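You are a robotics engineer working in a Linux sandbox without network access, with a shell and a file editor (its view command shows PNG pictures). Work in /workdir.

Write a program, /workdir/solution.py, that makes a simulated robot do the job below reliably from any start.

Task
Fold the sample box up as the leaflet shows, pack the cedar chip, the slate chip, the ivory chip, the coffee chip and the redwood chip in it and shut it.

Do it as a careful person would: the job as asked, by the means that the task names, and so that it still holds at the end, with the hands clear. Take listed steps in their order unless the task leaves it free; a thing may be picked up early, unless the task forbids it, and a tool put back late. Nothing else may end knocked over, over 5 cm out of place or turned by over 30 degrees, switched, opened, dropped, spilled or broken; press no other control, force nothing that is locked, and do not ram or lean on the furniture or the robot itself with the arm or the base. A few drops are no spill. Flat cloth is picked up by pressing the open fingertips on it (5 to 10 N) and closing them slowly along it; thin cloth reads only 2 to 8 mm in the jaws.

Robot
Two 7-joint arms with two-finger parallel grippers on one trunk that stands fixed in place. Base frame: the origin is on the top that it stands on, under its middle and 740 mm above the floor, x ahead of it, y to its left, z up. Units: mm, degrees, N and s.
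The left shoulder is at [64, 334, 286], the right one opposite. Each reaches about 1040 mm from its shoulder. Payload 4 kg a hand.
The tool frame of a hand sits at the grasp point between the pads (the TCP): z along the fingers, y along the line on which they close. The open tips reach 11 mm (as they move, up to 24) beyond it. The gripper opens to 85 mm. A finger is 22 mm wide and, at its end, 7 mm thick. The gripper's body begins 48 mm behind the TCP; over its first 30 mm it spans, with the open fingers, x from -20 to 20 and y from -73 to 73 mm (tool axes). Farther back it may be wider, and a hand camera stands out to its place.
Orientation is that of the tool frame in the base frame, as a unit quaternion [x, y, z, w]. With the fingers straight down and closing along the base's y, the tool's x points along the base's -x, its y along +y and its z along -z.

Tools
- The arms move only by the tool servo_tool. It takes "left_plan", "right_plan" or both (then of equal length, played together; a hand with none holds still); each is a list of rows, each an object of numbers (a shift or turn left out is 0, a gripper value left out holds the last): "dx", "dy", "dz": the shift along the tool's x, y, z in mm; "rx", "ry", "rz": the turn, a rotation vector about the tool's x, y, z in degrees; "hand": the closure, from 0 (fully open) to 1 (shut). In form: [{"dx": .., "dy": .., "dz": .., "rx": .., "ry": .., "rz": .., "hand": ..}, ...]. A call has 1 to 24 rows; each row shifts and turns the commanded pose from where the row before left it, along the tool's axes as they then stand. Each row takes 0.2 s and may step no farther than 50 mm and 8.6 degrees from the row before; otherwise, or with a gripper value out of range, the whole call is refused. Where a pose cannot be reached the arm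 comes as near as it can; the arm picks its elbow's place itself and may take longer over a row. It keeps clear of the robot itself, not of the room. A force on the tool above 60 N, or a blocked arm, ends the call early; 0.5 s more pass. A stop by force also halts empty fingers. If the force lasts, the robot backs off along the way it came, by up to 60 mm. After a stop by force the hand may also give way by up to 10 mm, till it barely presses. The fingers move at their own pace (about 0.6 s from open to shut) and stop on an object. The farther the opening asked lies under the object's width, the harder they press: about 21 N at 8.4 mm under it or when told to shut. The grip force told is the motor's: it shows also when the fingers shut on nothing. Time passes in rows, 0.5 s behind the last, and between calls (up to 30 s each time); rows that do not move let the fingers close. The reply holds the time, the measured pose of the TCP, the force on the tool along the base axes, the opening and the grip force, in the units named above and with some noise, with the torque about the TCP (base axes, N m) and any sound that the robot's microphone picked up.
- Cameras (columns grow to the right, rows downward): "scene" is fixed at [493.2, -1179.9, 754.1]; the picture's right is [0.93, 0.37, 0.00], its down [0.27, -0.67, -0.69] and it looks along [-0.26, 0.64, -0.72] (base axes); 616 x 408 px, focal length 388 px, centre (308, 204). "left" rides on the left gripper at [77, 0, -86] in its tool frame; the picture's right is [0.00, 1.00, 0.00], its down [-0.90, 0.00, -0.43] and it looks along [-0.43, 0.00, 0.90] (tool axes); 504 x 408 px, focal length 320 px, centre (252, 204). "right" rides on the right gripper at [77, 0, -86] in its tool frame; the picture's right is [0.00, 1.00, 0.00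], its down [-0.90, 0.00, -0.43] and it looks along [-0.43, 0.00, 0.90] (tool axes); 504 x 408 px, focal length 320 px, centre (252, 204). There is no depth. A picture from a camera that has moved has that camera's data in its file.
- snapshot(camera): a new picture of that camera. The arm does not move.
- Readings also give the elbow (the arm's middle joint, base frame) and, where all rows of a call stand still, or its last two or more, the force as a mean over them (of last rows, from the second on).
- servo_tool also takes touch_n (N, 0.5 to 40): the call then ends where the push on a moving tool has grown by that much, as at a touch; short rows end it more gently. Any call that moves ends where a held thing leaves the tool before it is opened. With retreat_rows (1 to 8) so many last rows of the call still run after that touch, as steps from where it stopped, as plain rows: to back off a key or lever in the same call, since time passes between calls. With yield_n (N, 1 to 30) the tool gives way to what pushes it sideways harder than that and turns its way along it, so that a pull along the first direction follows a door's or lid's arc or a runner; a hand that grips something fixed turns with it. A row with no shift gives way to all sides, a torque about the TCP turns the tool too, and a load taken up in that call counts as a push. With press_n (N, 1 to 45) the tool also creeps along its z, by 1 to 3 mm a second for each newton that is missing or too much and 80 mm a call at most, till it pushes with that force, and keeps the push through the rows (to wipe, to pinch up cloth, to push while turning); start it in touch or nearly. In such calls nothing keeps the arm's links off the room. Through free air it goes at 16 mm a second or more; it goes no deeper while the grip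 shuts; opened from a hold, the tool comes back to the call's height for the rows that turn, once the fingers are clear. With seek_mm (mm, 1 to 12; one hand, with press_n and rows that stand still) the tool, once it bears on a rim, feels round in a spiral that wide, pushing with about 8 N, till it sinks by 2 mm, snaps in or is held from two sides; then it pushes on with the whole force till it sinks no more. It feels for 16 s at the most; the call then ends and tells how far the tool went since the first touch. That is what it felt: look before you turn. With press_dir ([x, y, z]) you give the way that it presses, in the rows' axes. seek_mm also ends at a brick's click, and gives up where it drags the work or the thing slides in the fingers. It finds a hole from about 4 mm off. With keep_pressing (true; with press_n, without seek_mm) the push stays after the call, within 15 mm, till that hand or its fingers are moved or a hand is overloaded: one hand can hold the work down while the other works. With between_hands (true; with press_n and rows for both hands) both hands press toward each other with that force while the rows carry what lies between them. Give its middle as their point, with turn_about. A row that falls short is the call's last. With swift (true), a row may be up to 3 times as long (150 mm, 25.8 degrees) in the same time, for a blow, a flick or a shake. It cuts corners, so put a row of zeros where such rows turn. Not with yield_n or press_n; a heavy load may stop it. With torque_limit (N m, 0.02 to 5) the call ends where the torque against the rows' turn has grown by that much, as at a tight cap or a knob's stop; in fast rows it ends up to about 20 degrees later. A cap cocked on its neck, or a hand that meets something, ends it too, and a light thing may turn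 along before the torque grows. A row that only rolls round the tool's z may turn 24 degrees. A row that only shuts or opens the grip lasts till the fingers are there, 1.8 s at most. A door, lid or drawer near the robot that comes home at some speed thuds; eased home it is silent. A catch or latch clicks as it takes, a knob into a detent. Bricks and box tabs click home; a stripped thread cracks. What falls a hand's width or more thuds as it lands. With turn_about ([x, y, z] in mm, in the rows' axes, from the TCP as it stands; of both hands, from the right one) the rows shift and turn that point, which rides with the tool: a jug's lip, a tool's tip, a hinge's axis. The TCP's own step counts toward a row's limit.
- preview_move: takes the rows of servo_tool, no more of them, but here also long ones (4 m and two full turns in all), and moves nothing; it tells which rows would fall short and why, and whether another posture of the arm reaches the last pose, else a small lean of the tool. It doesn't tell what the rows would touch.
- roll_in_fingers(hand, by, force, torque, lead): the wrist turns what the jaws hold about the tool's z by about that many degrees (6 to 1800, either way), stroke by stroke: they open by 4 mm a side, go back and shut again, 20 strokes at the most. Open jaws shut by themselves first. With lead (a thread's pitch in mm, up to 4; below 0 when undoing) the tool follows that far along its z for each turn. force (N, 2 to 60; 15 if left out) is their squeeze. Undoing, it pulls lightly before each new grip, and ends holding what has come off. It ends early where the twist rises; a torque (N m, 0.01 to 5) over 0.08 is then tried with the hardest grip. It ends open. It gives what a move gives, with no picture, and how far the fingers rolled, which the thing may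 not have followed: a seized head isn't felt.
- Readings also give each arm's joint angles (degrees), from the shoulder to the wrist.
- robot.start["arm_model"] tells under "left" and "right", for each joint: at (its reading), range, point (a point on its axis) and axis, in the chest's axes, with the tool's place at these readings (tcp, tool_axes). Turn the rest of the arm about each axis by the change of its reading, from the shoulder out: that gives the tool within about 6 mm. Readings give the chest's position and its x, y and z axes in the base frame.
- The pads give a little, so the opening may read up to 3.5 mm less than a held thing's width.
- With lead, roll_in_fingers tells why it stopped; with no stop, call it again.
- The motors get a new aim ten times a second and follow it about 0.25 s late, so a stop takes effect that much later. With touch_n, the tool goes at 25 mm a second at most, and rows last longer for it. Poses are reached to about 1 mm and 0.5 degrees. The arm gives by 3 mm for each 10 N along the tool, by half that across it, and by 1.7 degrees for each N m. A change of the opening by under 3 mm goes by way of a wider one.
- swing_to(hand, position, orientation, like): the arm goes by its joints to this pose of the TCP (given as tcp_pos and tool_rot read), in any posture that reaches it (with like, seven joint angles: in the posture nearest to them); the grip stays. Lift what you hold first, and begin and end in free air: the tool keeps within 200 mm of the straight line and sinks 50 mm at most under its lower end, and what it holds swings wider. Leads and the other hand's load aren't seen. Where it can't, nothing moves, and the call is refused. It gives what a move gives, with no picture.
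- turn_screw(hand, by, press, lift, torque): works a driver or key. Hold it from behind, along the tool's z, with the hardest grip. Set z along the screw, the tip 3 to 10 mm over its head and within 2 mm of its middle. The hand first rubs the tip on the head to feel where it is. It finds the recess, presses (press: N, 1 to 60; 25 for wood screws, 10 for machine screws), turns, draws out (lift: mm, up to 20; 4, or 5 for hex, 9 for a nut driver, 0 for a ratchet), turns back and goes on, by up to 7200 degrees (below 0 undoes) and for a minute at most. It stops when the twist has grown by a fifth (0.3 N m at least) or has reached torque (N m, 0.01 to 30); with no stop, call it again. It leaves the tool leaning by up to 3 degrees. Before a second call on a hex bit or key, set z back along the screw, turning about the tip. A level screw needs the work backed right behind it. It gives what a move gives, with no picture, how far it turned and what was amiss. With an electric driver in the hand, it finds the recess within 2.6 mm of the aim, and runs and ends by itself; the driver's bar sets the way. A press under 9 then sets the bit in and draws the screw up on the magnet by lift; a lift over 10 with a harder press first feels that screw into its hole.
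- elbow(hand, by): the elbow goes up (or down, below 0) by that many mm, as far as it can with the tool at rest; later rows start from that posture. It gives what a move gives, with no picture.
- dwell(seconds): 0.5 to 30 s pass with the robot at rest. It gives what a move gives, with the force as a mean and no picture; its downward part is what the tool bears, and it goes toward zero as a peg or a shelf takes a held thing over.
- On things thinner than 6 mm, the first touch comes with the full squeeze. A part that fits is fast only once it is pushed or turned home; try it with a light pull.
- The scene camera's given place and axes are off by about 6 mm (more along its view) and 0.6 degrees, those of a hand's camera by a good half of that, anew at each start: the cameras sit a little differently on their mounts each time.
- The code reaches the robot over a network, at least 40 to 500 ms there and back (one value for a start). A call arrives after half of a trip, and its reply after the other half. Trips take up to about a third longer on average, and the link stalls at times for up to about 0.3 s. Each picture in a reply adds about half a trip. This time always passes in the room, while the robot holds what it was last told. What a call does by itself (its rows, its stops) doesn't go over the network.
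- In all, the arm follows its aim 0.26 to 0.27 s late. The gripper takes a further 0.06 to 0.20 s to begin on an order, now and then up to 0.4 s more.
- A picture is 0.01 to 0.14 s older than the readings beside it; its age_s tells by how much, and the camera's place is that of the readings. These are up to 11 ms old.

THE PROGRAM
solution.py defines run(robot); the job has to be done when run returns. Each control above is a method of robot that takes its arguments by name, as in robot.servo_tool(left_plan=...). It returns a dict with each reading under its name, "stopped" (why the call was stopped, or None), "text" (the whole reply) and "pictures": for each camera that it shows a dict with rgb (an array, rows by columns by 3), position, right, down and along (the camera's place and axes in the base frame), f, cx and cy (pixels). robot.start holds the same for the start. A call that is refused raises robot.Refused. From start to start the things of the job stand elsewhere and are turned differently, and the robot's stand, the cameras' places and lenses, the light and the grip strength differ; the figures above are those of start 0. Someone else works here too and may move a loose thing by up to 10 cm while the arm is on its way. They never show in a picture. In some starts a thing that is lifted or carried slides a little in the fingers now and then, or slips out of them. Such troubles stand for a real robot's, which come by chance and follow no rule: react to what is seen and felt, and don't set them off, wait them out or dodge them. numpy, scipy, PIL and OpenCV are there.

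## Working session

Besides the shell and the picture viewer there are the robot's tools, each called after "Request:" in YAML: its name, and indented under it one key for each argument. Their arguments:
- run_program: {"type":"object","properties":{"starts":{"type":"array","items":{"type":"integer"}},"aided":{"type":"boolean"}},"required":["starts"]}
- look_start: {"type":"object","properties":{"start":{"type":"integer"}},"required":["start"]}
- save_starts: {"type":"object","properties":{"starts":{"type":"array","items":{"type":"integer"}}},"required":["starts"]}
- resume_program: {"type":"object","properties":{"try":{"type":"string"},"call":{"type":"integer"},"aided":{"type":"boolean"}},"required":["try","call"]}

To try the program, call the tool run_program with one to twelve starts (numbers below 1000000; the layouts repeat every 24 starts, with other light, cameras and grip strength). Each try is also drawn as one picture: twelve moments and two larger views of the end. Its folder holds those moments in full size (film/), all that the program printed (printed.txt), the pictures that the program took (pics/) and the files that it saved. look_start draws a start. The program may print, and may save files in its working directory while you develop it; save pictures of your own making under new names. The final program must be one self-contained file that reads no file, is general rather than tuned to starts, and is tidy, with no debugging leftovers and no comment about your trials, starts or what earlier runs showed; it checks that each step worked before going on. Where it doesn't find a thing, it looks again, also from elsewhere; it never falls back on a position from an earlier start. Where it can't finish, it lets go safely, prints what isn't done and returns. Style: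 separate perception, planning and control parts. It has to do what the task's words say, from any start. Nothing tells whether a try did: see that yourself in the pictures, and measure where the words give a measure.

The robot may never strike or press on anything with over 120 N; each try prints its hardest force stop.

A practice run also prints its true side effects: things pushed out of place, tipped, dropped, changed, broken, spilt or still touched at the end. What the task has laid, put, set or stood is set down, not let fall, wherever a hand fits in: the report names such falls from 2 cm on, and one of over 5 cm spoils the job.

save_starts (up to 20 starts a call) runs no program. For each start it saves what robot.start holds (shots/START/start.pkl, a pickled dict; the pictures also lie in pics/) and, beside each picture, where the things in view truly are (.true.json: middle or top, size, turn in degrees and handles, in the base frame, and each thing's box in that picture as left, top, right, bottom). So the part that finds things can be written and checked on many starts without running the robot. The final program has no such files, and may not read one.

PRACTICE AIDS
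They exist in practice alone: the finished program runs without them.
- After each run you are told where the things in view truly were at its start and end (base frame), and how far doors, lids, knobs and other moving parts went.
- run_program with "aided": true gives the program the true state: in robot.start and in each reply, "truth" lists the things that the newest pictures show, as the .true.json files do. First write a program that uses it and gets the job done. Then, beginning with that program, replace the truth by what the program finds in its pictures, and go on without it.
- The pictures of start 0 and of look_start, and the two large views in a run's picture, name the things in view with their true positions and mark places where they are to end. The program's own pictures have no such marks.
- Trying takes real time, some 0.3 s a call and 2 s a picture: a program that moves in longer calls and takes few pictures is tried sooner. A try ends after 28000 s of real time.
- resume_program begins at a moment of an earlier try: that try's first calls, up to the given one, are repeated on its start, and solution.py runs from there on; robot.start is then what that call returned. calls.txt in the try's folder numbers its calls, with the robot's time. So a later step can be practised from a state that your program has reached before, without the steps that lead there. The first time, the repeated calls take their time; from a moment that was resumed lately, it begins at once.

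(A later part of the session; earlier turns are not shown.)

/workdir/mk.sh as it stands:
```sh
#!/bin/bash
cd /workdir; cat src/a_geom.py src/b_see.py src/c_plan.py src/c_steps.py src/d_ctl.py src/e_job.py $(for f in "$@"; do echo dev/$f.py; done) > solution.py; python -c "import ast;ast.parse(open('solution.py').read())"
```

```bash
cd /workdir && ./mk.sh && wc -l solution.py src/*.py && ls runs | tail -15
```

```text
  2731 solution.py
   248 src/a_geom.py
   588 src/b_see.py
   620 src/c_plan.py
   408 src/c_steps.py
   157 src/d_ctl.py
   710 src/e_job.py
  5462 total
102_start5
102_start7
102_start9
103_start0
103_start1
103_start10
103_start12
103_start13
103_start15
103_start17
103_start19
103_start22
103_start4
103_start6
103_start8
```

```bash
cd /workdir && cat src/e_job.py
```

```text
# ======================================================================================
# The job
# ======================================================================================

CHIP_COUNT, SQUEEZE = 5, 25.0
CLEAR_BOX, CLEAR_CHIP = 0.66, 0.65
WALL_SPRUNG = 27.0  # the angle to which a creased end wall springs back when nothing lies on it
LID_DOWN = 38.0  # from this angle on, the lid covers the sides by which the box is slid


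class Moved(Trouble):
    """A thing is not where the plan had it."""


class Worker:
    """Keeps track of the box, the chips and the room, and brings the hands and the box where a step needs them."""

    def __init__(self, robot):
        self.planner = Planner(robot.start)
        self.hands = Hands(robot, self.planner)
        self.mounts = {camera: np.zeros(6) for camera in MOUNT_PLAY}
        self.box = self.leaflet = self.laden = self.lost_at = None
        self.table_colours, self.card_colours = {}, {}
        self.packed, self.doubted = [], []

    # ---- looking ---------------------------------------------------------------------

    def view(self, camera, picture=None):
        picture = picture or self.hands.picture(camera)
        parts = [part for hand, arm in self.planner.arms.items()
                 for part in (self.hands.body(hand), arm.column())]
        return View(camera, picture, tuple(map(np.concatenate, zip(*parts))), self.mounts)

    def view_of(self, target, way, distance, hands=HANDS):
        """A hand camera's picture of the target, taken about along `way`; None if no hand gets there."""
        choices = [(cost + 0.02 * np.linalg.norm(pose[0] - self.hands.aim[hand][0]), hand, pose) for hand in hands
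                   for cost, pose in self.planner.lookouts(hand, target, way, distance, OPEN, self.plates())[:3]]
        for _, hand, pose in sorted(choices, key=lambda choice: choice[0]):
            try:
                self.travel(hand, pose)
                return self.view(hand)
            except Trouble as trouble:
                print("Looking from elsewhere:", trouble)
        return None

    def survey(self):
        """Finds the blank, the room and the chips, and how the cameras sit on their mounts."""
        scenes = [self.view("scene", self.hands.robot.start["pictures"]["scene"])]
        for attempt in range(3):
            table, sure = self.overlook(scenes)
            if not sure:
                for hand in HANDS:
                    self.travel(hand, self.planner.arms[hand].drawn_in(self.hands.aim[hand]))
                scenes.append(self.view("scene"))
                table, _ = self.overlook(scenes)
            self.planner.room = Room(self.planner.feet, self.leaflet, table)
            views = self.tour()
            if self.calibrated(views, attempt):
                return self.map_table(views, scenes + views[-1:])
            scenes = views[-1:]
        raise Trouble("the flat blank is not found")

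    def overlook(self, scenes):
        """Finds the blank and the leaflet in the scene camera's pictures; gives the table and whether all was clear."""
        self.box, share = find_blank(scenes)
        colours = [table_colour(scenes, self.box)] * len(scenes)
        table = find_table(scenes, colours, self.box, self.planner.feet)
        self.leaflet, clearness = find_leaflet(scenes, colours[0], table, self.box.origin)
        return find_table(scenes, colours, self.box, self.planner.feet, self.leaflet), share > 0.8 and clearness > 0.6

    def tour(self):
        """Pictures of the blank by all the cameras, and of the table round it."""
        views = [self.view_of(self.box.point(spot), 0.4 * heading(azimuth) - UP, 430, [hand]) for hand in HANDS
                 for spot, azimuth in (((0, -40, 0), 0), ((0, 170, 0), 120), ((0, 40, 0), 240))]
        spots = self.planner.survey_spots(self.box, [self.box.point([0, 200, 0]), self.box.origin], 235)
        views += [self.view_of(spot, -UP, 470) for spot in spots]
        return [view for view in views if view] + [self.view("scene")]

    def calibrated(self, views, spare):
        """Fits the blank and the cameras' mounts; False if more than `spare` pictures show it elsewhere."""
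        self.box, _ = fit_blank(self.box, views)
        shares = [share for share in (agreement(self.box, [view], least=60) for view in views) if share > 0]
        return len(shares) > spare and sorted(shares)[spare] > 0.5

    def map_table(self, views, scenes):
        planner = self.planner
        for camera in MOUNT_PLAY:
            own = [view for view in views if view.camera == camera] or views
            self.table_colours[camera], self.card_colours[camera] = table_colour(own, self.box), card_colour(own, self.box)
        self.leaflet, _ = find_leaflet(scenes, self.table_colours["scene"], planner.room.table, self.box.origin)
        table = find_table(views, self.tables_in(views), self.box, planner.feet, self.leaflet)
        planner.room = Room(planner.feet, self.leaflet, table)
        views = views[-1:] + self.survey_chips(views[:-1])
        clutter = find_clutter(views, self.tables_in(views), table, self.plates() + [chip.block for chip in planner.chips])
        planner.room = Room(planner.feet, self.leaflet, table, clutter)

    def tables_in(self, views):
        return [self.table_colours[view.camera] for view in views]

    def missing(self):
        return CHIP_COUNT - len(self.packed) - len(self.planner.chips)

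    def outlooks(self, middle):
        """Targets, directions and distances for pictures round a point, and then of all the table."""
        near = [(middle, 0.35 * heading(azimuth) - UP, 380) for azimuth in (0, 120, 240)]
        near += [(middle + 140 * heading(azimuth), 0.25 * heading(azimuth + 90) - UP, 400) for azimuth in (45, 135, 225, 315)]
        return near + [(spot, -UP, 450) for spot in self.planner.survey_spots(self.box, [middle], 170)]

    def note_chips(self, known, found):
        """Takes the clearest finds, other than the known and the packed chips, for those that are missing."""
        chips, packed = list(known), [self.box.point(chip.centre) for chip in self.packed]
        for clearness, chip in sorted(found, key=lambda entry: -entry[0]):
            apart = chip.centre - np.reshape(packed + [listed.centre for listed in chips], (-1, 3))
            if clearness > CLEAR_CHIP and np.all((np.linalg.norm(apart[:, :2], axis=1) > 38) | (apart[:, 2] > 13)):
                chips.append(chip)
        self.planner.chips = chips[:CHIP_COUNT - len(packed)]

    def survey_chips(self, views):
        """Finds the chips on the table, with more pictures till they all show; gives the pictures."""
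        def find():
            self.note_chips([], chips_on_table(views, self.tables_in(views), self.planner.room.table, self.leaflet))

        find()
        for outlook in self.outlooks(np.mean([chip.centre for chip in self.planner.chips] or [self.box.origin], 0)):
            if self.missing() and (view := self.view_of(*outlook)):
                views = views + [view]
                find()
        return views

    def seek_chips(self, near):
        """Looks for the missing chips on the table and on the card, beginning round a point."""
        views, packed = [], placed_blocks(self.box, [chip.block for chip in self.packed])
        for outlook in self.outlooks(near):
            if self.missing() and (view := self.view_of(*outlook)):
                views = views[-2:] + [view]
                found = chips_on_table([view.past(self.box) for view in views], self.tables_in(views),
                                       self.planner.room.table, self.leaflet)
                if len(views) == 3:
                    found += chips_on_card(views, [self.card_colours[view.camera] for view in views], self.box, packed)
                self.note_chips(self.planner.chips, found)

    def locate(self, views, creases=()):
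        """Fits the box, which a lost chip on its lid may have tipped, to the pictures; False if they do not bear it out."""
        footings = ("base", "back wall") if self.missing() and "back wall" in creases else (self.box.rests_on,)
        box, share = max((track_box(self.box.folded({}, footing), views, creases) for footing in footings),
                         key=lambda fit: fit[1] + 0.05 * (fit[0].rests_on == "base"))
        if share >= CLEAR_BOX:
            self.box = box
        return share >= CLEAR_BOX

    def glance(self, *hands, creases=()):
        return self.locate([self.view(camera) for camera in ("scene", *hands)], creases)

    def inspect(self, *creases):
        """Takes a good look at the box, and at how far the named creases stand."""
        target, way, views = self.box.point([0, 20, 0]), -UP, []
        if creases:
            target = np.mean([middle for middle, _, _ in self.box.plates(creases)], 0)
            slant = -0.9 if creases[0] == "lid flap" else 0.0 if "lid" in creases[-1] else 0.4
            way = slant * unit((self.box.origin - target) * [1, 1, 0]) - UP
        for distance, swing in ((340, 0 * UP), (450, 0.4 * heading(0)), (450, 0.4 * heading(120)), (520, 0.4 * heading(240))):
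            views += [view for view in [self.view_of(target, way + swing, distance)] if view]
            if self.locate(views + [self.view("scene")], creases):
                return
        raise Trouble("the box is not to be seen")

    def keep_track(self, hand):
        if not self.glance(hand):
            self.inspect()

    def expect(self, angles):
        self.box = self.box.folded(angles)

    # ---- getting there ---------------------------------------------------------------

    def plates(self):
        """The box's panels and the chips in it, as blocks."""
        return self.box.plates() + placed_blocks(self.box, [chip.block for chip in self.packed])

    def travel(self, hand, goal):
        """Takes a hand through free air to a pose, with the other hand out of its way."""
        laden = self.laden == hand
        goal = opened(goal, SQUEEZE) if laden else goal

        def route(body):
            return self.planner.route(hand, self.hands.aim[hand], goal, self.plates(), body, 50.0 * laden)

        self.hands.settle(hand)
        self.check_load()
        path = None
        if body_gap(*self.planner.body(hand, [goal]), self.hands.body(other(hand))) > 10:
            with contextlib.suppress(Trouble):
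                path = route(self.hands.body(other(hand)))
        if not path:
            self.make_way(other(hand), route(None))
            path = route(self.hands.body(other(hand)))
        self.hands.cruise(hand, path, laden)
        self.check_load()

    def check_load(self):
        if self.laden and not self.hands.holds(self.laden):
            raise Trouble("the chip has left the fingers")

    def make_way(self, hand, poses, plates=()):
        """Moves an idle hand off if it is near the other one's poses, or near the plates."""
        planner, spheres = self.planner, self.hands.body(hand)
        poses = poses[::len(poses) // 20 + 1] + poses[-1:]
        if body_gap(*spheres, planner.body(other(hand), poses)) >= 40 and block_gap(*spheres, plates) >= 25:
            return
        self.hands.settle(hand)
        now, busy = self.hands.aim[hand], planner.body(other(hand), poses + [self.hands.aim[other(hand)]])
        for goal in planner.waiting_poses(hand, now, [*self.plates(), *plates], busy)[:12:3]:
            try:
                path = planner.route(hand, now, goal, self.plates(), self.hands.body(other(hand)))
            except Trouble:
                continue
            return self.hands.cruise(hand, path)
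        raise Trouble(f"the {hand} hand cannot get out of the way")

    def stand_by(self, shares, poses=(), plates=()):
        """Brings the hands to where their shares begin, and makes sure that the box is still where it was."""
        planned = self.box

        def line_up():
            if len(shares) == 1:
                self.make_way(other(shares[0].hand), [*shares[0].poses(planned), *poses], plates=plates)
            for share in shares[::-1]:
                self.travel(share.hand, share.poses(planned)[0])
            for share in shares[1:]:
                if np.linalg.norm(self.hands.aim[share.hand][0] - share.poses(planned)[0][0]) > 10:
                    self.travel(share.hand, share.poses(planned)[0])

        line_up()
        seen = self.glance(shares[0].hand)
        if not seen:
            self.inspect()
        if np.linalg.norm(self.box.origin - planned.origin) > 15 or abs(wrap(self.box.yaw - planned.yaw)) > 5:
            raise Moved("the box has moved")
        if not seen:
            line_up()

    def arrange(self, steps, line_up=True):
        """Slides the box till one of the steps can be done, and brings the hands there; gives its key and shares."""
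        for tries_left in reversed(range(9)):
            try:
                self.recover_chips()
                options = {key: self.planner.assign(step, self.box) for key, step in steps.items()}
                key = min(options, key=lambda key: options[key][0])
                cost, shares = options[key]
                fussy = cost > GOOD_ENOUGH and tries_left > 1
                if (fussy or not shares) and self.box.angles["lid"] < LID_DOWN and self.improve(steps.values(), cost):
                    continue
                if not shares:
                    raise Trouble("there is no place on the table for this step")
                if line_up:
                    self.stand_by(shares, plates=placed_blocks(self.box, steps[key].plates))
                return key, shares
            except Moved as moved:
                print("Planning anew:", moved)
        raise Trouble("the box could not be brought into place")

    def improve(self, steps, cost):
        """Slides the box to a place where a step costs clearly less, or sets a chip aside that is in the way of that."""
        cost, legs = best_slide(self.planner, self.box, steps, cost - 5)
        if cost > BEARABLE and self.planner.chips and self.box.angles["lid flap"] < 70:
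            with self.planner.only([]):
                _, free = best_slide(self.planner, self.box, steps, cost - 20)
            if free is not None:
                way = [self.box] + [self.box.moved(*place) for _, places in free for place in places]
                self.clear(np.concatenate([state.card_points() for state in way]))
                return True
        for grip, places in legs or ():
            self.slide(grip, places)
        return legs is not None

    def slide(self, grip, places):
        hand, hands = grip.hand, self.hands
        states = [self.box.moved(*place) for place in places]
        poses = [grip.poses(state)[-1] for state in states]
        self.stand_by([grip], poses, [plate for state in states[::3] for plate in state.plates()])
        over, closing = grip.path(self.box)
        if grip.part.panel:
            self.take_side(hand, over + closing)
< truncated lines 286-389 >
...l(np.linalg.norm(chip.centre - place) > 6 for place in self.doubted):
                self.doubted.append(chip.centre)
                raise Moved("the chip is not to be seen where it was")
            seen = chip
        path = chip_path(seen, grip, ways[grip][1])
        self.pick(hand, path, CHIP[int(grip[2])])
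        self.laden = hand
        try:
            self.hands.go(hand, [opened(pose, SQUEEZE) for pose in path[-2::-1]], 25, holding=True)
            yield
            self.lost_at = None
        except Trouble:
            if self.hands.holds(hand):
                self.put(hand, path)
            else:
                self.laden, self.lost_at = None, self.hands.aim[hand][0] * [1, 1, 0]
            raise

    def pick(self, hand, path, span):
        hands = self.hands
        hands.go(hand, [shifted(path[-1], 35 * unit(path[0][0] - path[-1][0]))])
        if hands.go(hand, path[-1:], 10, touch_n=8.0):
            raise Trouble("a finger came down on something beside the chip")
        hands.go(hand, [opened(path[-1], SQUEEZE)] * 5)
        if abs(hands.width(hand) - span + 1.5) > 4:
            raise Trouble("the fingers did not get the chip")

    def put(self, hand, poses):
        """Carries the chip over its place, lowers it till it touches, and lets go."""
        hands, (over, near, down) = self.hands, (opened(pose, SQUEEZE) for pose in poses)
        self.travel(hand, over)
        if not hands.go(hand, [near], 20, holding=True, touch_n=6.0):
            hands.go(hand, [lifted(down, -22)], 4, holding=True, touch_n=3.0)
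        if not hands.holds(hand) or hands.aim[hand][0][2] > down[0][2] + 14:
            hands.arrive(hand, [over], 25)
            raise Trouble("the chip did not get down to its place")
        down = opened(hands.aim[hand], poses[-1][2])
        hands.arrive(hand, [down] * 4 + [lifted(down, 25), poses[0]], 25)
        self.laden = None


class Job(Worker):
    """The leaflet's steps, the packing and the shutting, each checked and repeated if need be."""

    def stages(self):
        return {"finding the things": self.survey, "folding up the sides": self.fold_sides,
                "rolling the front wall": self.fold_front, "folding the back and the lid": self.fold_back,
                "packing the chips": self.pack, "shutting the box": self.shut}

    def fold_sides(self):
        self.crease(SIDES, raising_side, self.raise_side, 72)

    def fold_front(self):
        self.crease(("left front ear", "right front ear"), turning_ear, self.turn_ear, 72)
        self.crease(("front wall",), tilting, self.tilt, 10)
        self.crease(SIDES, squaring, self.square, None)
        self.crease(("inner wall",), lambda shape, _: rolling(shape), self.roll, None)

    def fold_back(self):
        self.crease(("left back ear", "right back ear"), turning_ear, self.turn_ear, 72)
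        self.crease(("back wall",), tilting, self.tilt, 15)
        self.crease((*WINGS, "lid flap"), crimping, self.crimp, 36)
        self.crease(("lid flap",), lambda shape, _: flattening(shape), self.flatten, 86)

    def shut(self):
        self.crease(("lid",), lambda shape, _: creasing_lid(shape), self.crease_lid, 8)
        self.crease(("lid",), lambda shape, _: tucking(shape), self.tuck, LID_DOWN)
        self.crease(("lid",), lambda shape, _: closing_lid(shape), self.close_lid, None)

    def crease(self, panels, plan, action, least):
        """Works on the panels till each is folded by at least so much, or, without `least`, till each was worked on."""
        waiting, failures = list(panels), 0
        while waiting := [panel for panel in waiting if least is None or self.box.angles[panel] < least]:
            steps = {panel: plan(self.box.moved(0, 0, 0), panel) for panel in waiting}
            for part in (part for step in steps.values() for part in step.parts):
                part.costs = part.costs + 5 * failures * self.planner.rng.normal(size=len(part.costs))
            panel = waiting[0]
            try:
                panel, shares = self.arrange(steps)
                action(panel, *shares)
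                if least is not None and self.box.angles[panel] < least:
                    raise Trouble(f"it stands at {self.box.angles[panel]:.0f} degrees")
                waiting.remove(panel)
            except Trouble as trouble:
                failures += 1
                if failures > 3 + 2 * len(panels):
                    raise Trouble(f"the {panel} is not folded: {trouble}")
                print(f"Trying the {panel} again:", trouble)
                self.back_off()
                self.inspect(*limb(panel))

    def hold(self, holder, worker, force):
        over, down = holder.path(self.box)
        self.hands.go(holder.hand, over + down, 20)
        self.hands.press(holder.hand, force, keep_pressing=True)
        self.glance(worker.hand)

    def raise_side(self, side, worker, holder):
        hand, hands = worker.hand, self.hands
        self.hold(holder, worker, 24)
        if self.box.angles[side] < 12:
            over, beside, *_ = worker.path(self.box)
            hands.arrive(hand, over + beside, 20)
            self.lift_edge(hand, side, stylus(self.box, side, *worker.variant, True))
            self.expect({side: 20})
            if not self.glance(hand, holder.hand, creases=[side]) or self.box.angles[side] < 12:
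                raise Trouble("the finger slipped off the edge")
        over, _, folding, away = worker.path(self.box)
        hands.arrive(hand, over + folding[:1], 20)
        hands.go(hand, folding, 6)
        hands.dwell(10)
        hands.arrive(hand, away, 15)
        hands.lift(holder.hand)
        self.expect({side: 86} | dict.fromkeys(family(side)[1:], -18))
        self.inspect(*family(side))

    def lift_edge(self, hand, side, pose, push=16.0):
        """Feels for the table, pushes against the card's edge till the pads bite, and lifts it."""
        hands, outward, height = self.hands, self.box.crease(side)[1], -2.0
        for _ in range(4):
            hands.go(hand, [pose(WALL + 5, height)], 4)
            if hands.force(hand)[2] > 4:
                break
            height -= 3
        else:
            raise Trouble("the finger found no table beside the edge")
        depth = 0.4 * push
        for _ in range(7):
            height += np.clip((hands.force(hand)[2] - 6) / 2.6, -2, 2)
            hands.go(hand, [pose(WALL - depth, height)], 4)
            missing = push - hands.force(hand) @ outward + 0.4 * max(hands.force(hand)[2], 0)
            if missing < 1:
                break
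            depth += min(1.2 * missing, 6)
        height = min(height + max(hands.force(hand)[2], 0) / 2.6, 0)
        hands.go(hand, [pose(WALL * cosd(a) - depth - min(a / 8, 2), WALL * sind(a) + height) for a in (0, 15, 30, 45)], 3)
        hands.arrive(hand, [pose(WALL + 10, 24), pose(WALL + 10, 70)], 12)

    def turn_ear(self, ear, worker, holder):
        self.hold(holder, worker, 18)
        over, folding, away = worker.path(self.box)
        self.hands.go(worker.hand, over + folding, 15)
        self.hands.dwell(8)
        self.hands.arrive(worker.hand, away, 20)
        self.hands.lift(holder.hand)
        self.expect({ear: 88})
        self.inspect(ear)

    def tilt(self, wall, worker):
        over, closing, rocking = worker.path(self.box)
        self.take_side(worker.hand, over + closing)
        self.hands.go(worker.hand, rocking, 8, holding=True)
        self.hands.dwell(6)
        self.hands.go(worker.hand, rocking[::-1] + closing[-1:], 8, holding=True)
        self.leave_side(worker, SIDES[int(worker.variant[0] > 0)])
        self.expect({wall: WALL_SPRUNG})
        self.inspect(wall)

    def square(self, side, worker):
        self.take_side(worker.hand, worker.poses(self.box))
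        self.leave_side(worker, side)

    def roll(self, _, worker, holder):
        hand, hands = worker.hand, self.hands
        self.hold(holder, worker, 24)
        over, raising, rolling_in, rocking, away, onto = worker.path(self.box)
        hands.go(hand, over + raising[:-2], 9)
        rolling_in = raising[-2:] + rolling_in
        for first in range(0, len(rolling_in), 3):
            hands.go(hand, rolling_in[first:first + 3], 10)
            if hands.force(hand)[2] > 25:
                raise Trouble("the inner wall does not go down")
        self.rock_shut(hand, rocking)
        home = self.press_tabs(hand, 22, 28)
        hands.arrive(hand, away, 20)
        if not home:
            hands.go(hand, onto, 15)
            home = self.press_tabs(hand, 15, 22)
            hands.lift(hand)
        hands.lift(holder.hand)
        if not home:
            raise Trouble("the tabs did not click home")
        upright = dict.fromkeys((*SIDES, "left front ear", "right front ear", "front wall"), 90)
        self.expect(upright | {"wall top": 81, "inner wall": 99})
        self.keep_track(hand)

    def rock_shut(self, hand, rocking):
        """Rocks the squeezing fingers, which lets the tabs creep along the base, till the wall is double."""
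        raised = 0.0
        for _ in range(12):
            if self.hands.width(hand) > 11:
                self.hands.go(hand, [lifted(pose, raised) for pose in rocking])
                raised = np.clip(raised + self.hands.force(hand)[2] / 4, -3, 6)
        if not 7.5 < self.hands.width(hand) < 13:
            raise Trouble("the inner wall does not come up to the front wall")

    def press_tabs(self, hand, *forces):
        """Presses harder and harder till both tabs have been heard to click; False if they have not."""
        for force in forces:
            if self.hands.clicks < 2:
                self.hands.press(hand, force, 12)
        return self.hands.clicks >= 2

    def crimp(self, panel, worker):
        over, closing, folding, away = worker.path(self.box)
        self.hands.go(worker.hand, over + closing, 12)
        if not 1 < self.hands.width(worker.hand) < 14:
            raise Trouble("the fingers missed the edge")
        self.hands.go(worker.hand, folding, 15)
        self.hands.dwell(5)
        self.hands.arrive(worker.hand, away, 15)
        self.expect({panel: 55})
        self.inspect(panel)

    def flatten(self, flap, worker, holder):
        self.box = self.box.folded({}, "back wall")
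        try:
            self.hold(holder, worker, 18)
            over, folding, away = worker.path(self.box)
            self.hands.go(worker.hand, over + folding, 8)
            self.hands.dwell(10)
            self.hands.arrive(worker.hand, away, 15)
            self.hands.resync(holder.hand)
            self.hands.arrive(holder.hand, holder.poses(self.box)[::-1], 12)
        finally:
            self.box = self.box.folded({}, "base")
        self.expect({flap: 96})
        self.inspect(flap)

    def pack(self):
        searched = recreased = False
        for _ in range(3 * CHIP_COUNT + 6):
            try:
                self.recover_chips()
                if self.box.angles["back wall"] < 11 and not (recreased or self.missing()):
                    recreased = True
                    self.recrease()
                elif self.planner.chips:
                    self.pack_one()
                elif not self.missing():
                    return
                elif self.lost_at is None:
                    if searched:
                        break
                    searched, self.lost_at = True, self.box.point([0, END_Y / 2, 0])
            except Trouble as trouble:
                print("Trying a chip again:", trouble)
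                self.back_off()
                if self.lost_at is None:
                    self.inspect("back wall")
        raise Trouble(f"only {len(self.packed)} chips are in the box")

    def recrease(self):
        """Empties the box and creases its back wall anew, when a falling chip has flattened that."""
        for chip in self.packed[::-1]:
            self.packed.remove(chip)
            self.planner.chips.append(Chip(self.box.point(chip.centre), chip.yaw + self.box.yaw))
            self.take_off_card(self.planner.chips[-1])
        if not self.packed:
            self.crease(("back wall",), tilting, self.tilt, 15)

    def pack_one(self):
        shape = self.box.moved(0, 0, 0)
        picks = {(chip, hand): self.planner.picks(hand, chip, []) for chip in self.planner.chips for hand in HANDS}
        for slot in free_slots(self.packed):
            steps = {key: packing(shape, slot, self.packed, *key, ways) for key, ways in picks.items() if ways}
            if any(len(step.parts[0].costs) for step in steps.values()):
                break
        else:
            return self.clear(self.box.card_points())
        (chip, hand), (share,) = self.arrange(steps, line_up=False)
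        with self.carrying(hand, chip, tuple(share.variant[:3]), share.poses(self.box)):
            self.stand_by([share])
            self.put(hand, share.poses(self.box))
        seen, clearness = fit_chip([self.view(hand)], slot_place(self.box, slot), twist=0.0)
        self.count_as_packed(seen if clearness > CLEAR_CHIP else slot_place(self.box, slot))

    def crease_lid(self, lid, worker, stop):
        before, there = stop.path(self.box)
        self.hands.go(stop.hand, before + there, 15)
        over, folding, away = worker.path(self.box)
        self.hands.go(worker.hand, over + folding, 12)
        self.hands.dwell(10)
        self.hands.arrive(worker.hand, away, 15)
        self.hands.arrive(stop.hand, there[:1] + before)
        self.expect({"back wall": 52, lid: 19})
        self.inspect("back wall", lid)

    def tuck(self, lid, *shares):
        self.glance(*HANDS)
        over, rising, down, away = zip(*(share.path(self.box) for share in shares))
        for stretch, step in ((over, 20), (rising, 15), (down, 10), (away, 12)):
            self.hands.move({share.hand: poses for share, poses in zip(shares, stretch)}, step)
        self.expect({"back wall": 89, lid: 68, "left lid wing": 87, "right lid wing": 87})
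        self.inspect("back wall", lid)

    def close_lid(self, lid, worker):
        hand, hands = worker.hand, self.hands
        over, entering, leaving, home, away = worker.path(self.box)
        hands.go(hand, over + entering, 6)
        hands.arrive(hand, leaving, 15)
        hands.go(hand, home[:1], 15)
        if hands.go(hand, home[1:], 5, touch_n=14.0) and hands.aim[hand][0][2] > home[1][0][2] - 4:
            raise Trouble("the flap does not go in")
        hands.dwell(15)
        hands.arrive(hand, [lifted(hands.aim[hand], 15), away[-1]], 15)
        self.expect({"back wall": 90, lid: 90})
        self.inspect(lid)
        if self.box.angles[lid] < 86:
            raise Trouble("the lid does not stay down")


def run(robot):
    job = Job(robot)
    stages = job.stages()
    try:
        for name in list(stages):
            stages[name]()
            del stages[name]
    except Exception as trouble:
        print(f"Not done: {', '.join(stages)} ({trouble!r}).")
    job.back_off()
```

```bash
cd /workdir && sed -n 284,392p src/e_job.py
```

```text
        if grip.part.panel:
            self.take_side(hand, over + closing)
            hands.go(hand, poses[1:] + poses[-1:], 22, holding=True)
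            self.box = states[-1]
            self.leave_side(grip, grip.part.panel)
        else:
            hands.go(hand, over + closing)
            hands.press(hand, 10, 6)
            hands.go(hand, [shifted(hands.aim[hand], place.origin - states[0].origin) for place in states[1:]], 10)
            hands.lift(hand, 120)
            self.box = states[-1]
        self.keep_track(hand)

    def take_side(self, hand, poses):
        self.hands.go(hand, poses + poses[-1:] * 2, 18)
        if not 1 < self.hands.width(hand) < 7:
            raise Trouble("the fingers missed the side")

    def leave_side(self, share, side):
        self.expect({side: 89})
        over, closing, *_ = share.path(self.box)
        self.hands.arrive(share.hand, closing[-1:] * 4 + closing[:1] * 3 + over, 22)

    def back_off(self):
        """Lets go of whatever the fingers hold and draws both hands clear."""
        hands = self.hands
        for hand in HANDS:
            try:
                hands.resync(hand)
                if self.laden == hand and hands.holds(hand):
                    hands.go(hand, [lifted(hands.aim[hand], 15 - hands.aim[hand][0][2])], 5, touch_n=3.0)
                    self.lost_at = hands.aim[hand][0] * [1, 1, 0]
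                pose = hands.aim[hand]
                if pose[0][2] < 200:
                    pose = opened(pose, min(hands.width(hand) + 16, OPEN) if hands.width(hand) > 1 else 0.0)
                    away = shifted(pose, -45 * pose[1][:, 2])
                    hands.arrive(hand, [pose] * 3 + [away, lifted(away, max(150 - away[0][2], 20))], 15)
            except (Trouble, hands.robot.Refused) as trouble:
                print("While backing off:", trouble)
        self.laden = None

    # ---- the chips -------------------------------------------------------------------

    def recover_chips(self):
        """Looks for a chip that was dropped or moved, also under the lid, and takes it off the card if it lies there."""
        if self.lost_at is None:
            return
        near, self.lost_at = self.lost_at, None
        if self.box.angles["back wall"]:
            self.inspect("back wall")
        self.seek_chips(near)
        if self.missing() and self.box.angles["back wall"] > 5 and self.box.rests_on == "base":
            for grip, places in uncovering(self.planner, self.box, near):
                self.slide(grip, places)
            self.seek_chips(near)
        for chip in [chip for chip in self.planner.chips if chip.centre[2] > CHIP[2] / 2 + 1]:
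            self.take_off_card(chip)

    def take_off_card(self, chip):
        """Sets a chip aside that lies in the box or on its lid; one that cannot be got out of the box stays packed."""
        for gap in np.linspace(WIDE, NARROW, 3):
            chip.gap = gap
            if sum(len(self.planner.picks(hand, chip, self.plates())) for hand in HANDS) > 2:
                break
        try:
            self.set_aside(chip, self.box.card_points())
        except Trouble as trouble:
            print("A chip was not taken off the card:", trouble)
            self.back_off()
            if chip in self.planner.chips and covers("base", self.box.local(chip.centre)[:2]):
                self.planner.chips.remove(chip)
                self.count_as_packed(chip)
        self.inspect("back wall")

    def count_as_packed(self, chip):
        self.packed.append(Chip(self.box.local(chip.centre), chip.yaw - self.box.yaw))

    def clear(self, busy):
        """Sets aside the chips that lie near the `busy` points, or else the nearest one."""
        near = KDTree(busy)
        chips = sorted(self.planner.chips, key=lambda chip: near.query(chip.centre)[0])
        for chip in chips[:max(sum(near.query(chip.centre)[0] < 55 for chip in chips), 1)]:
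            self.set_aside(chip, busy)

    def set_aside(self, chip, busy):
        hand, grip, there, turned = self.planner.store(chip, self.plates(), busy)
        with self.carrying(hand, chip, grip, chip_path(there, grip, turned)):
            if self.box.angles["back wall"] and any(covers(panel, self.box.local(chip.centre)[:2]) for panel in limb("lid")):
                self.box = self.box.folded({"back wall": max(self.box.angles["back wall"], WALL_SPRUNG)}, "base")
            self.put(hand, chip_path(there, grip, turned))
        self.planner.chips.append(fit_chip([self.view(hand)], there)[0])

    @contextlib.contextmanager
    def carrying(self, hand, chip, grip, poses):
        """Picks a chip up for a way through the poses, and puts it back if that fails."""
        ways = self.planner.picks(hand, chip, self.plates()) if chip in self.planner.chips else {}
        if grip not in ways:
            raise Moved("the chip cannot be taken that way any more")
        path = chip_path(chip, grip, ways[grip][1])
        self.make_way(other(hand), path + poses)
        self.travel(hand, path[0])
        seen, clearness = fit_chip([self.view(hand)], chip)
        self.planner.chips.remove(chip)
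        self.lost_at = chip.centre
        if clearness < CLEAR_CHIP:
            if all(np.linalg.norm(chip.centre - place) > 6 for place in self.doubted):
                self.doubted.append(chip.centre)
                raise Moved("the chip is not to be seen where it was")
            seen = chip
```

```bash
cd /workdir && for k in 0 1 8; do echo "=== $k"; awk '/pack_one/{f=1} f' runs/103_start$k/log.txt | grep -v "^    -> F\|pack_one\|SEE err\|slide\|TEXT heard" | cut -c1-190 | head -50; done
```

```text
=== 0
  [504] packed [-1.1 39.3 12.5] 0 [1]
  [519] packed [-54.7 -30.7  12.5] 2 [1]
  [535] DROP over [ 52.8 -11.  134.1] ced[51,-19,13]y11t0 sla[-1,39,13]y-0t0 ivo[-54,-31,13]y-1t0 cof[-275,-24,10]y-59t0 red[-193,-115,10]y11t0
Trying a chip again: injected drop
  [539-547] seek [ 182.4 -498.1    0. ] 3 missing 0 [1, 1, 2] [array([ 175.6, -495.6,   14.3])]
[547] set_aside [ 175.6 -495.6   14.3] 
  [562] recovered: missing 0 packed 2 ced[-343,98,10]y-17t0 sla[-1,39,13]y-1t0 ivo[-54,-30,13]y-1t0 cof[-275,-23,10]y-59t0 red[-193,-114,10]y11t0
  [577] packed [ 52.6 -19.6  12.5] 0 [1]
  [590] DROP wall [-133.8  -28.7  125.1] ced[53,-19,13]y-0t0 sla[0,40,13]y-1t0 ivo[-53,-29,13]y-1t0 cof[-274,-22,10]y-59t0 red[-191,-47,10]y59t180
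Trying a chip again: injected drop
  [594-598] seek [ 205.7 -311.     0. ] 1 missing 0 [1, 1] [array([ 200. , -252.2,    9.5])]
  [598] recovered: missing 0 packed 3 ced[52,-20,13]y-0t0 sla[-1,39,13]y-1t0 ivo[-54,-30,13]y-1t0 cof[-275,-23,10]y-59t0 red[-192,-48,10]y59t180
  [616] packed [ 52.3 -18.2  31.5] 0 [1]
  [641] packed [-52.6 -28.4  31.5] 0 [4]
[669] crease_lid lid ('r', [0, 1, 0]) ('l', [0, 20, 1])
[707] tuck lid ('r', [1, 0, 1]) ('l', [-1, 10, 1])
  [714] STOP stopped in row 4 (left hand): the held thing left the tool; the commanded pose is now the measured one [[90.5, 36.0, 15.5, 103.1, 22.3, 27.6, 42.8], [-27.5, 26.3, -5.1, 122.4, -
[723] close_lid lid ('l', [0, 0, -1])
=== 1
  [581] packed [ 1.  37.6 12.5] 0 [1]
  [595] packed [-52.3 -17.7  12.5] 0 [1]
  [606] DROP over [ 50.6 -22.3 136.2] ced[-52,-18,13]y0t0 sla[1,36,13]y0t0 ivo[-467,281,10]y81t0 cof[-351,328,10]y82t0 red[50,-20,13]y-1t0
Trying a chip again: injected drop
  [611-620] seek [ 322.6 -630.1    0. ] 3 missing 0 [10, 2, 1] [array([ 323.1, -628.6,   13.7])]
[620] set_aside [ 323.1 -628.6   13.7] 
  [640] recovered: missing 0 packed 2 ced[-52,-16,13]y0t0 sla[1,38,13]y0t0 ivo[-468,282,10]y81t0 cof[-352,329,10]y82t0 red[79,-308,10]y21t0
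  [661] packed [ 53.9 -16.1  12.5] 0 [1]
  [685] DROP wall [ 29.   71.9 139. ] ced[-52,-18,13]y0t0 sla[1,36,13]y0t0 ivo[45,64,25]y47t18 cof[-352,327,10]y82t0 red[53,-17,13]y-1t0
Trying a chip again: injected drop
  [689-699] seek [ 336.1 -534.7    0. ] 3 missing 0 [2, 2] [array([ 348. , -548.8,   27. ])]
[699] set_aside [ 348.  -548.8   27. ] 
  [721] recovered: missing 0 packed 3 ced[-52,-17,13]y-0t0 sla[-2,39,13]y1t0 ivo[-21,-301,10]y22t0 cof[-366,318,10]y84t0 red[52,-18,13]y-1t0
Trying a chip again: the chip is not to be seen where it was
  [732-742] seek [ 149.5 -862.8    9.5] 2 missing 0 [2, 1] [array([ 149.2, -863.8,    9.5])]
  [742] recovered: missing 0 packed 3 ced[-53,-17,13]y0t0 sla[-2,39,13]y1t0 ivo[-21,-301,10]y22t0 cof[-366,318,10]y84t0 red[52,-18,13]y-1t0
  [756] packed [ 53.8 -14.1  31.5] 0 [1]
  [788] packed [-51.3 -20.8  31.5] -2 [2]
[794] crease_lid lid ('l', [-20, -1, 0]) ('r', [30, 30, 1])
[824] tuck lid ('r', [1, 0, 1]) ('l', [-1, -10, -1])
  [831] STOP stopped in row 3 (left hand): the held thing left the tool; the commanded pose is now the measured one [[73.0, 45.9, 0.0, 81.1, -3.3, 28.0, -106.2], [-44.4, 32.6, -3.9, 108.4, -
[839] close_lid lid ('r', [0, 20, -1])
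=== 8
  [485] DROP lid [ 22.3 191.2 196.5] ced[23,197,13]y5t0 sla[-27,406,10]y-18t0 ivo[-188,383,10]y-54t0 cof[-323,437,10]y-45t0 red[-317,317,10]y-81t0
Trying a chip again: injected drop
  [490-498] seek [ 308.8 -441.2    0. ] 3 missing 0 [1, 1, 1, 82, 1] [array([ 310.4, -435.3,   13.5])]
[498] set_aside [ 310.4 -435.3   13.5] 
  [520] recovered: missing 0 packed 0 ced[-101,536,10]y-40t0 sla[-25,407,10]y-18t0 ivo[-187,385,10]y-54t0 cof[-321,439,10]y-45t0 red[-316,319,10]y-81t0
  [539] packed [ 1.5 36.2 12.5] 2 [2]
  [563] packed [-52.5 -19.4  12.5] 0 [2]
Trying a chip again: the chip is not to be seen where it was
  [573-576] seek [ 235.5 -246.2    9.5] 1 missing 0 [1, 1, 6] [array([ 172. , -188.5,    9.5])]
  [576] recovered: missing 0 packed 2 ced[-52,-21,13]y0t0 sla[1,36,13]y1t0 ivo[-187,386,10]y-54t0 cof[-321,440,10]y-45t0 red[-316,319,10]y-81t0
  [596] packed [ 54.6 -15.8  12.5] 0 [1]
  [621] packed [ 50.8 -14.2  31.5] 0 [2]
  [646] DROP over [-54.  -20.  128.5] ced[-53,-19,13]y-0t0 sla[1,37,13]y1t0 ivo[55,-15,13]y-0t0 cof[-39,-21,32]y8t0 red[51,-14,32]y-0t0
Trying a chip again: injected drop
  [650-664] seek [ 207.8 -317.     0. ] 3 missing 0 [3] [array([ 202.4, -332.2,   29.7])]
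[664] set_aside [ 202.4 -332.2   29.7] 
  [687] recovered: missing 0 packed 4 ced[-53,-19,13]y-0t0 sla[1,37,13]y2t0 ivo[55,-15,13]y-0t0 cof[-290,55,10]y-80t0 red[51,-14,32]y-0t0
  [705] packed [-52.5 -14.8  31.5] 0 [5]
[730] crease_lid lid ('r', [0, 1, 0]) ('l', [0, 20, -1])
[746] tuck lid ('r', [1, -30, 1]) ('l', [-1, -10, -1])
  [753] STOP stopped in row 4 (left hand): the held thing left the tool; the commanded pose is now the measured one [[31.4, 31.1, -24.8, 119.0, -26.4, 22.2, -26.0], [-23.6, 28.2, -5.8, 136.8
[763] close_lid lid ('l', [0, 0, -1])
```

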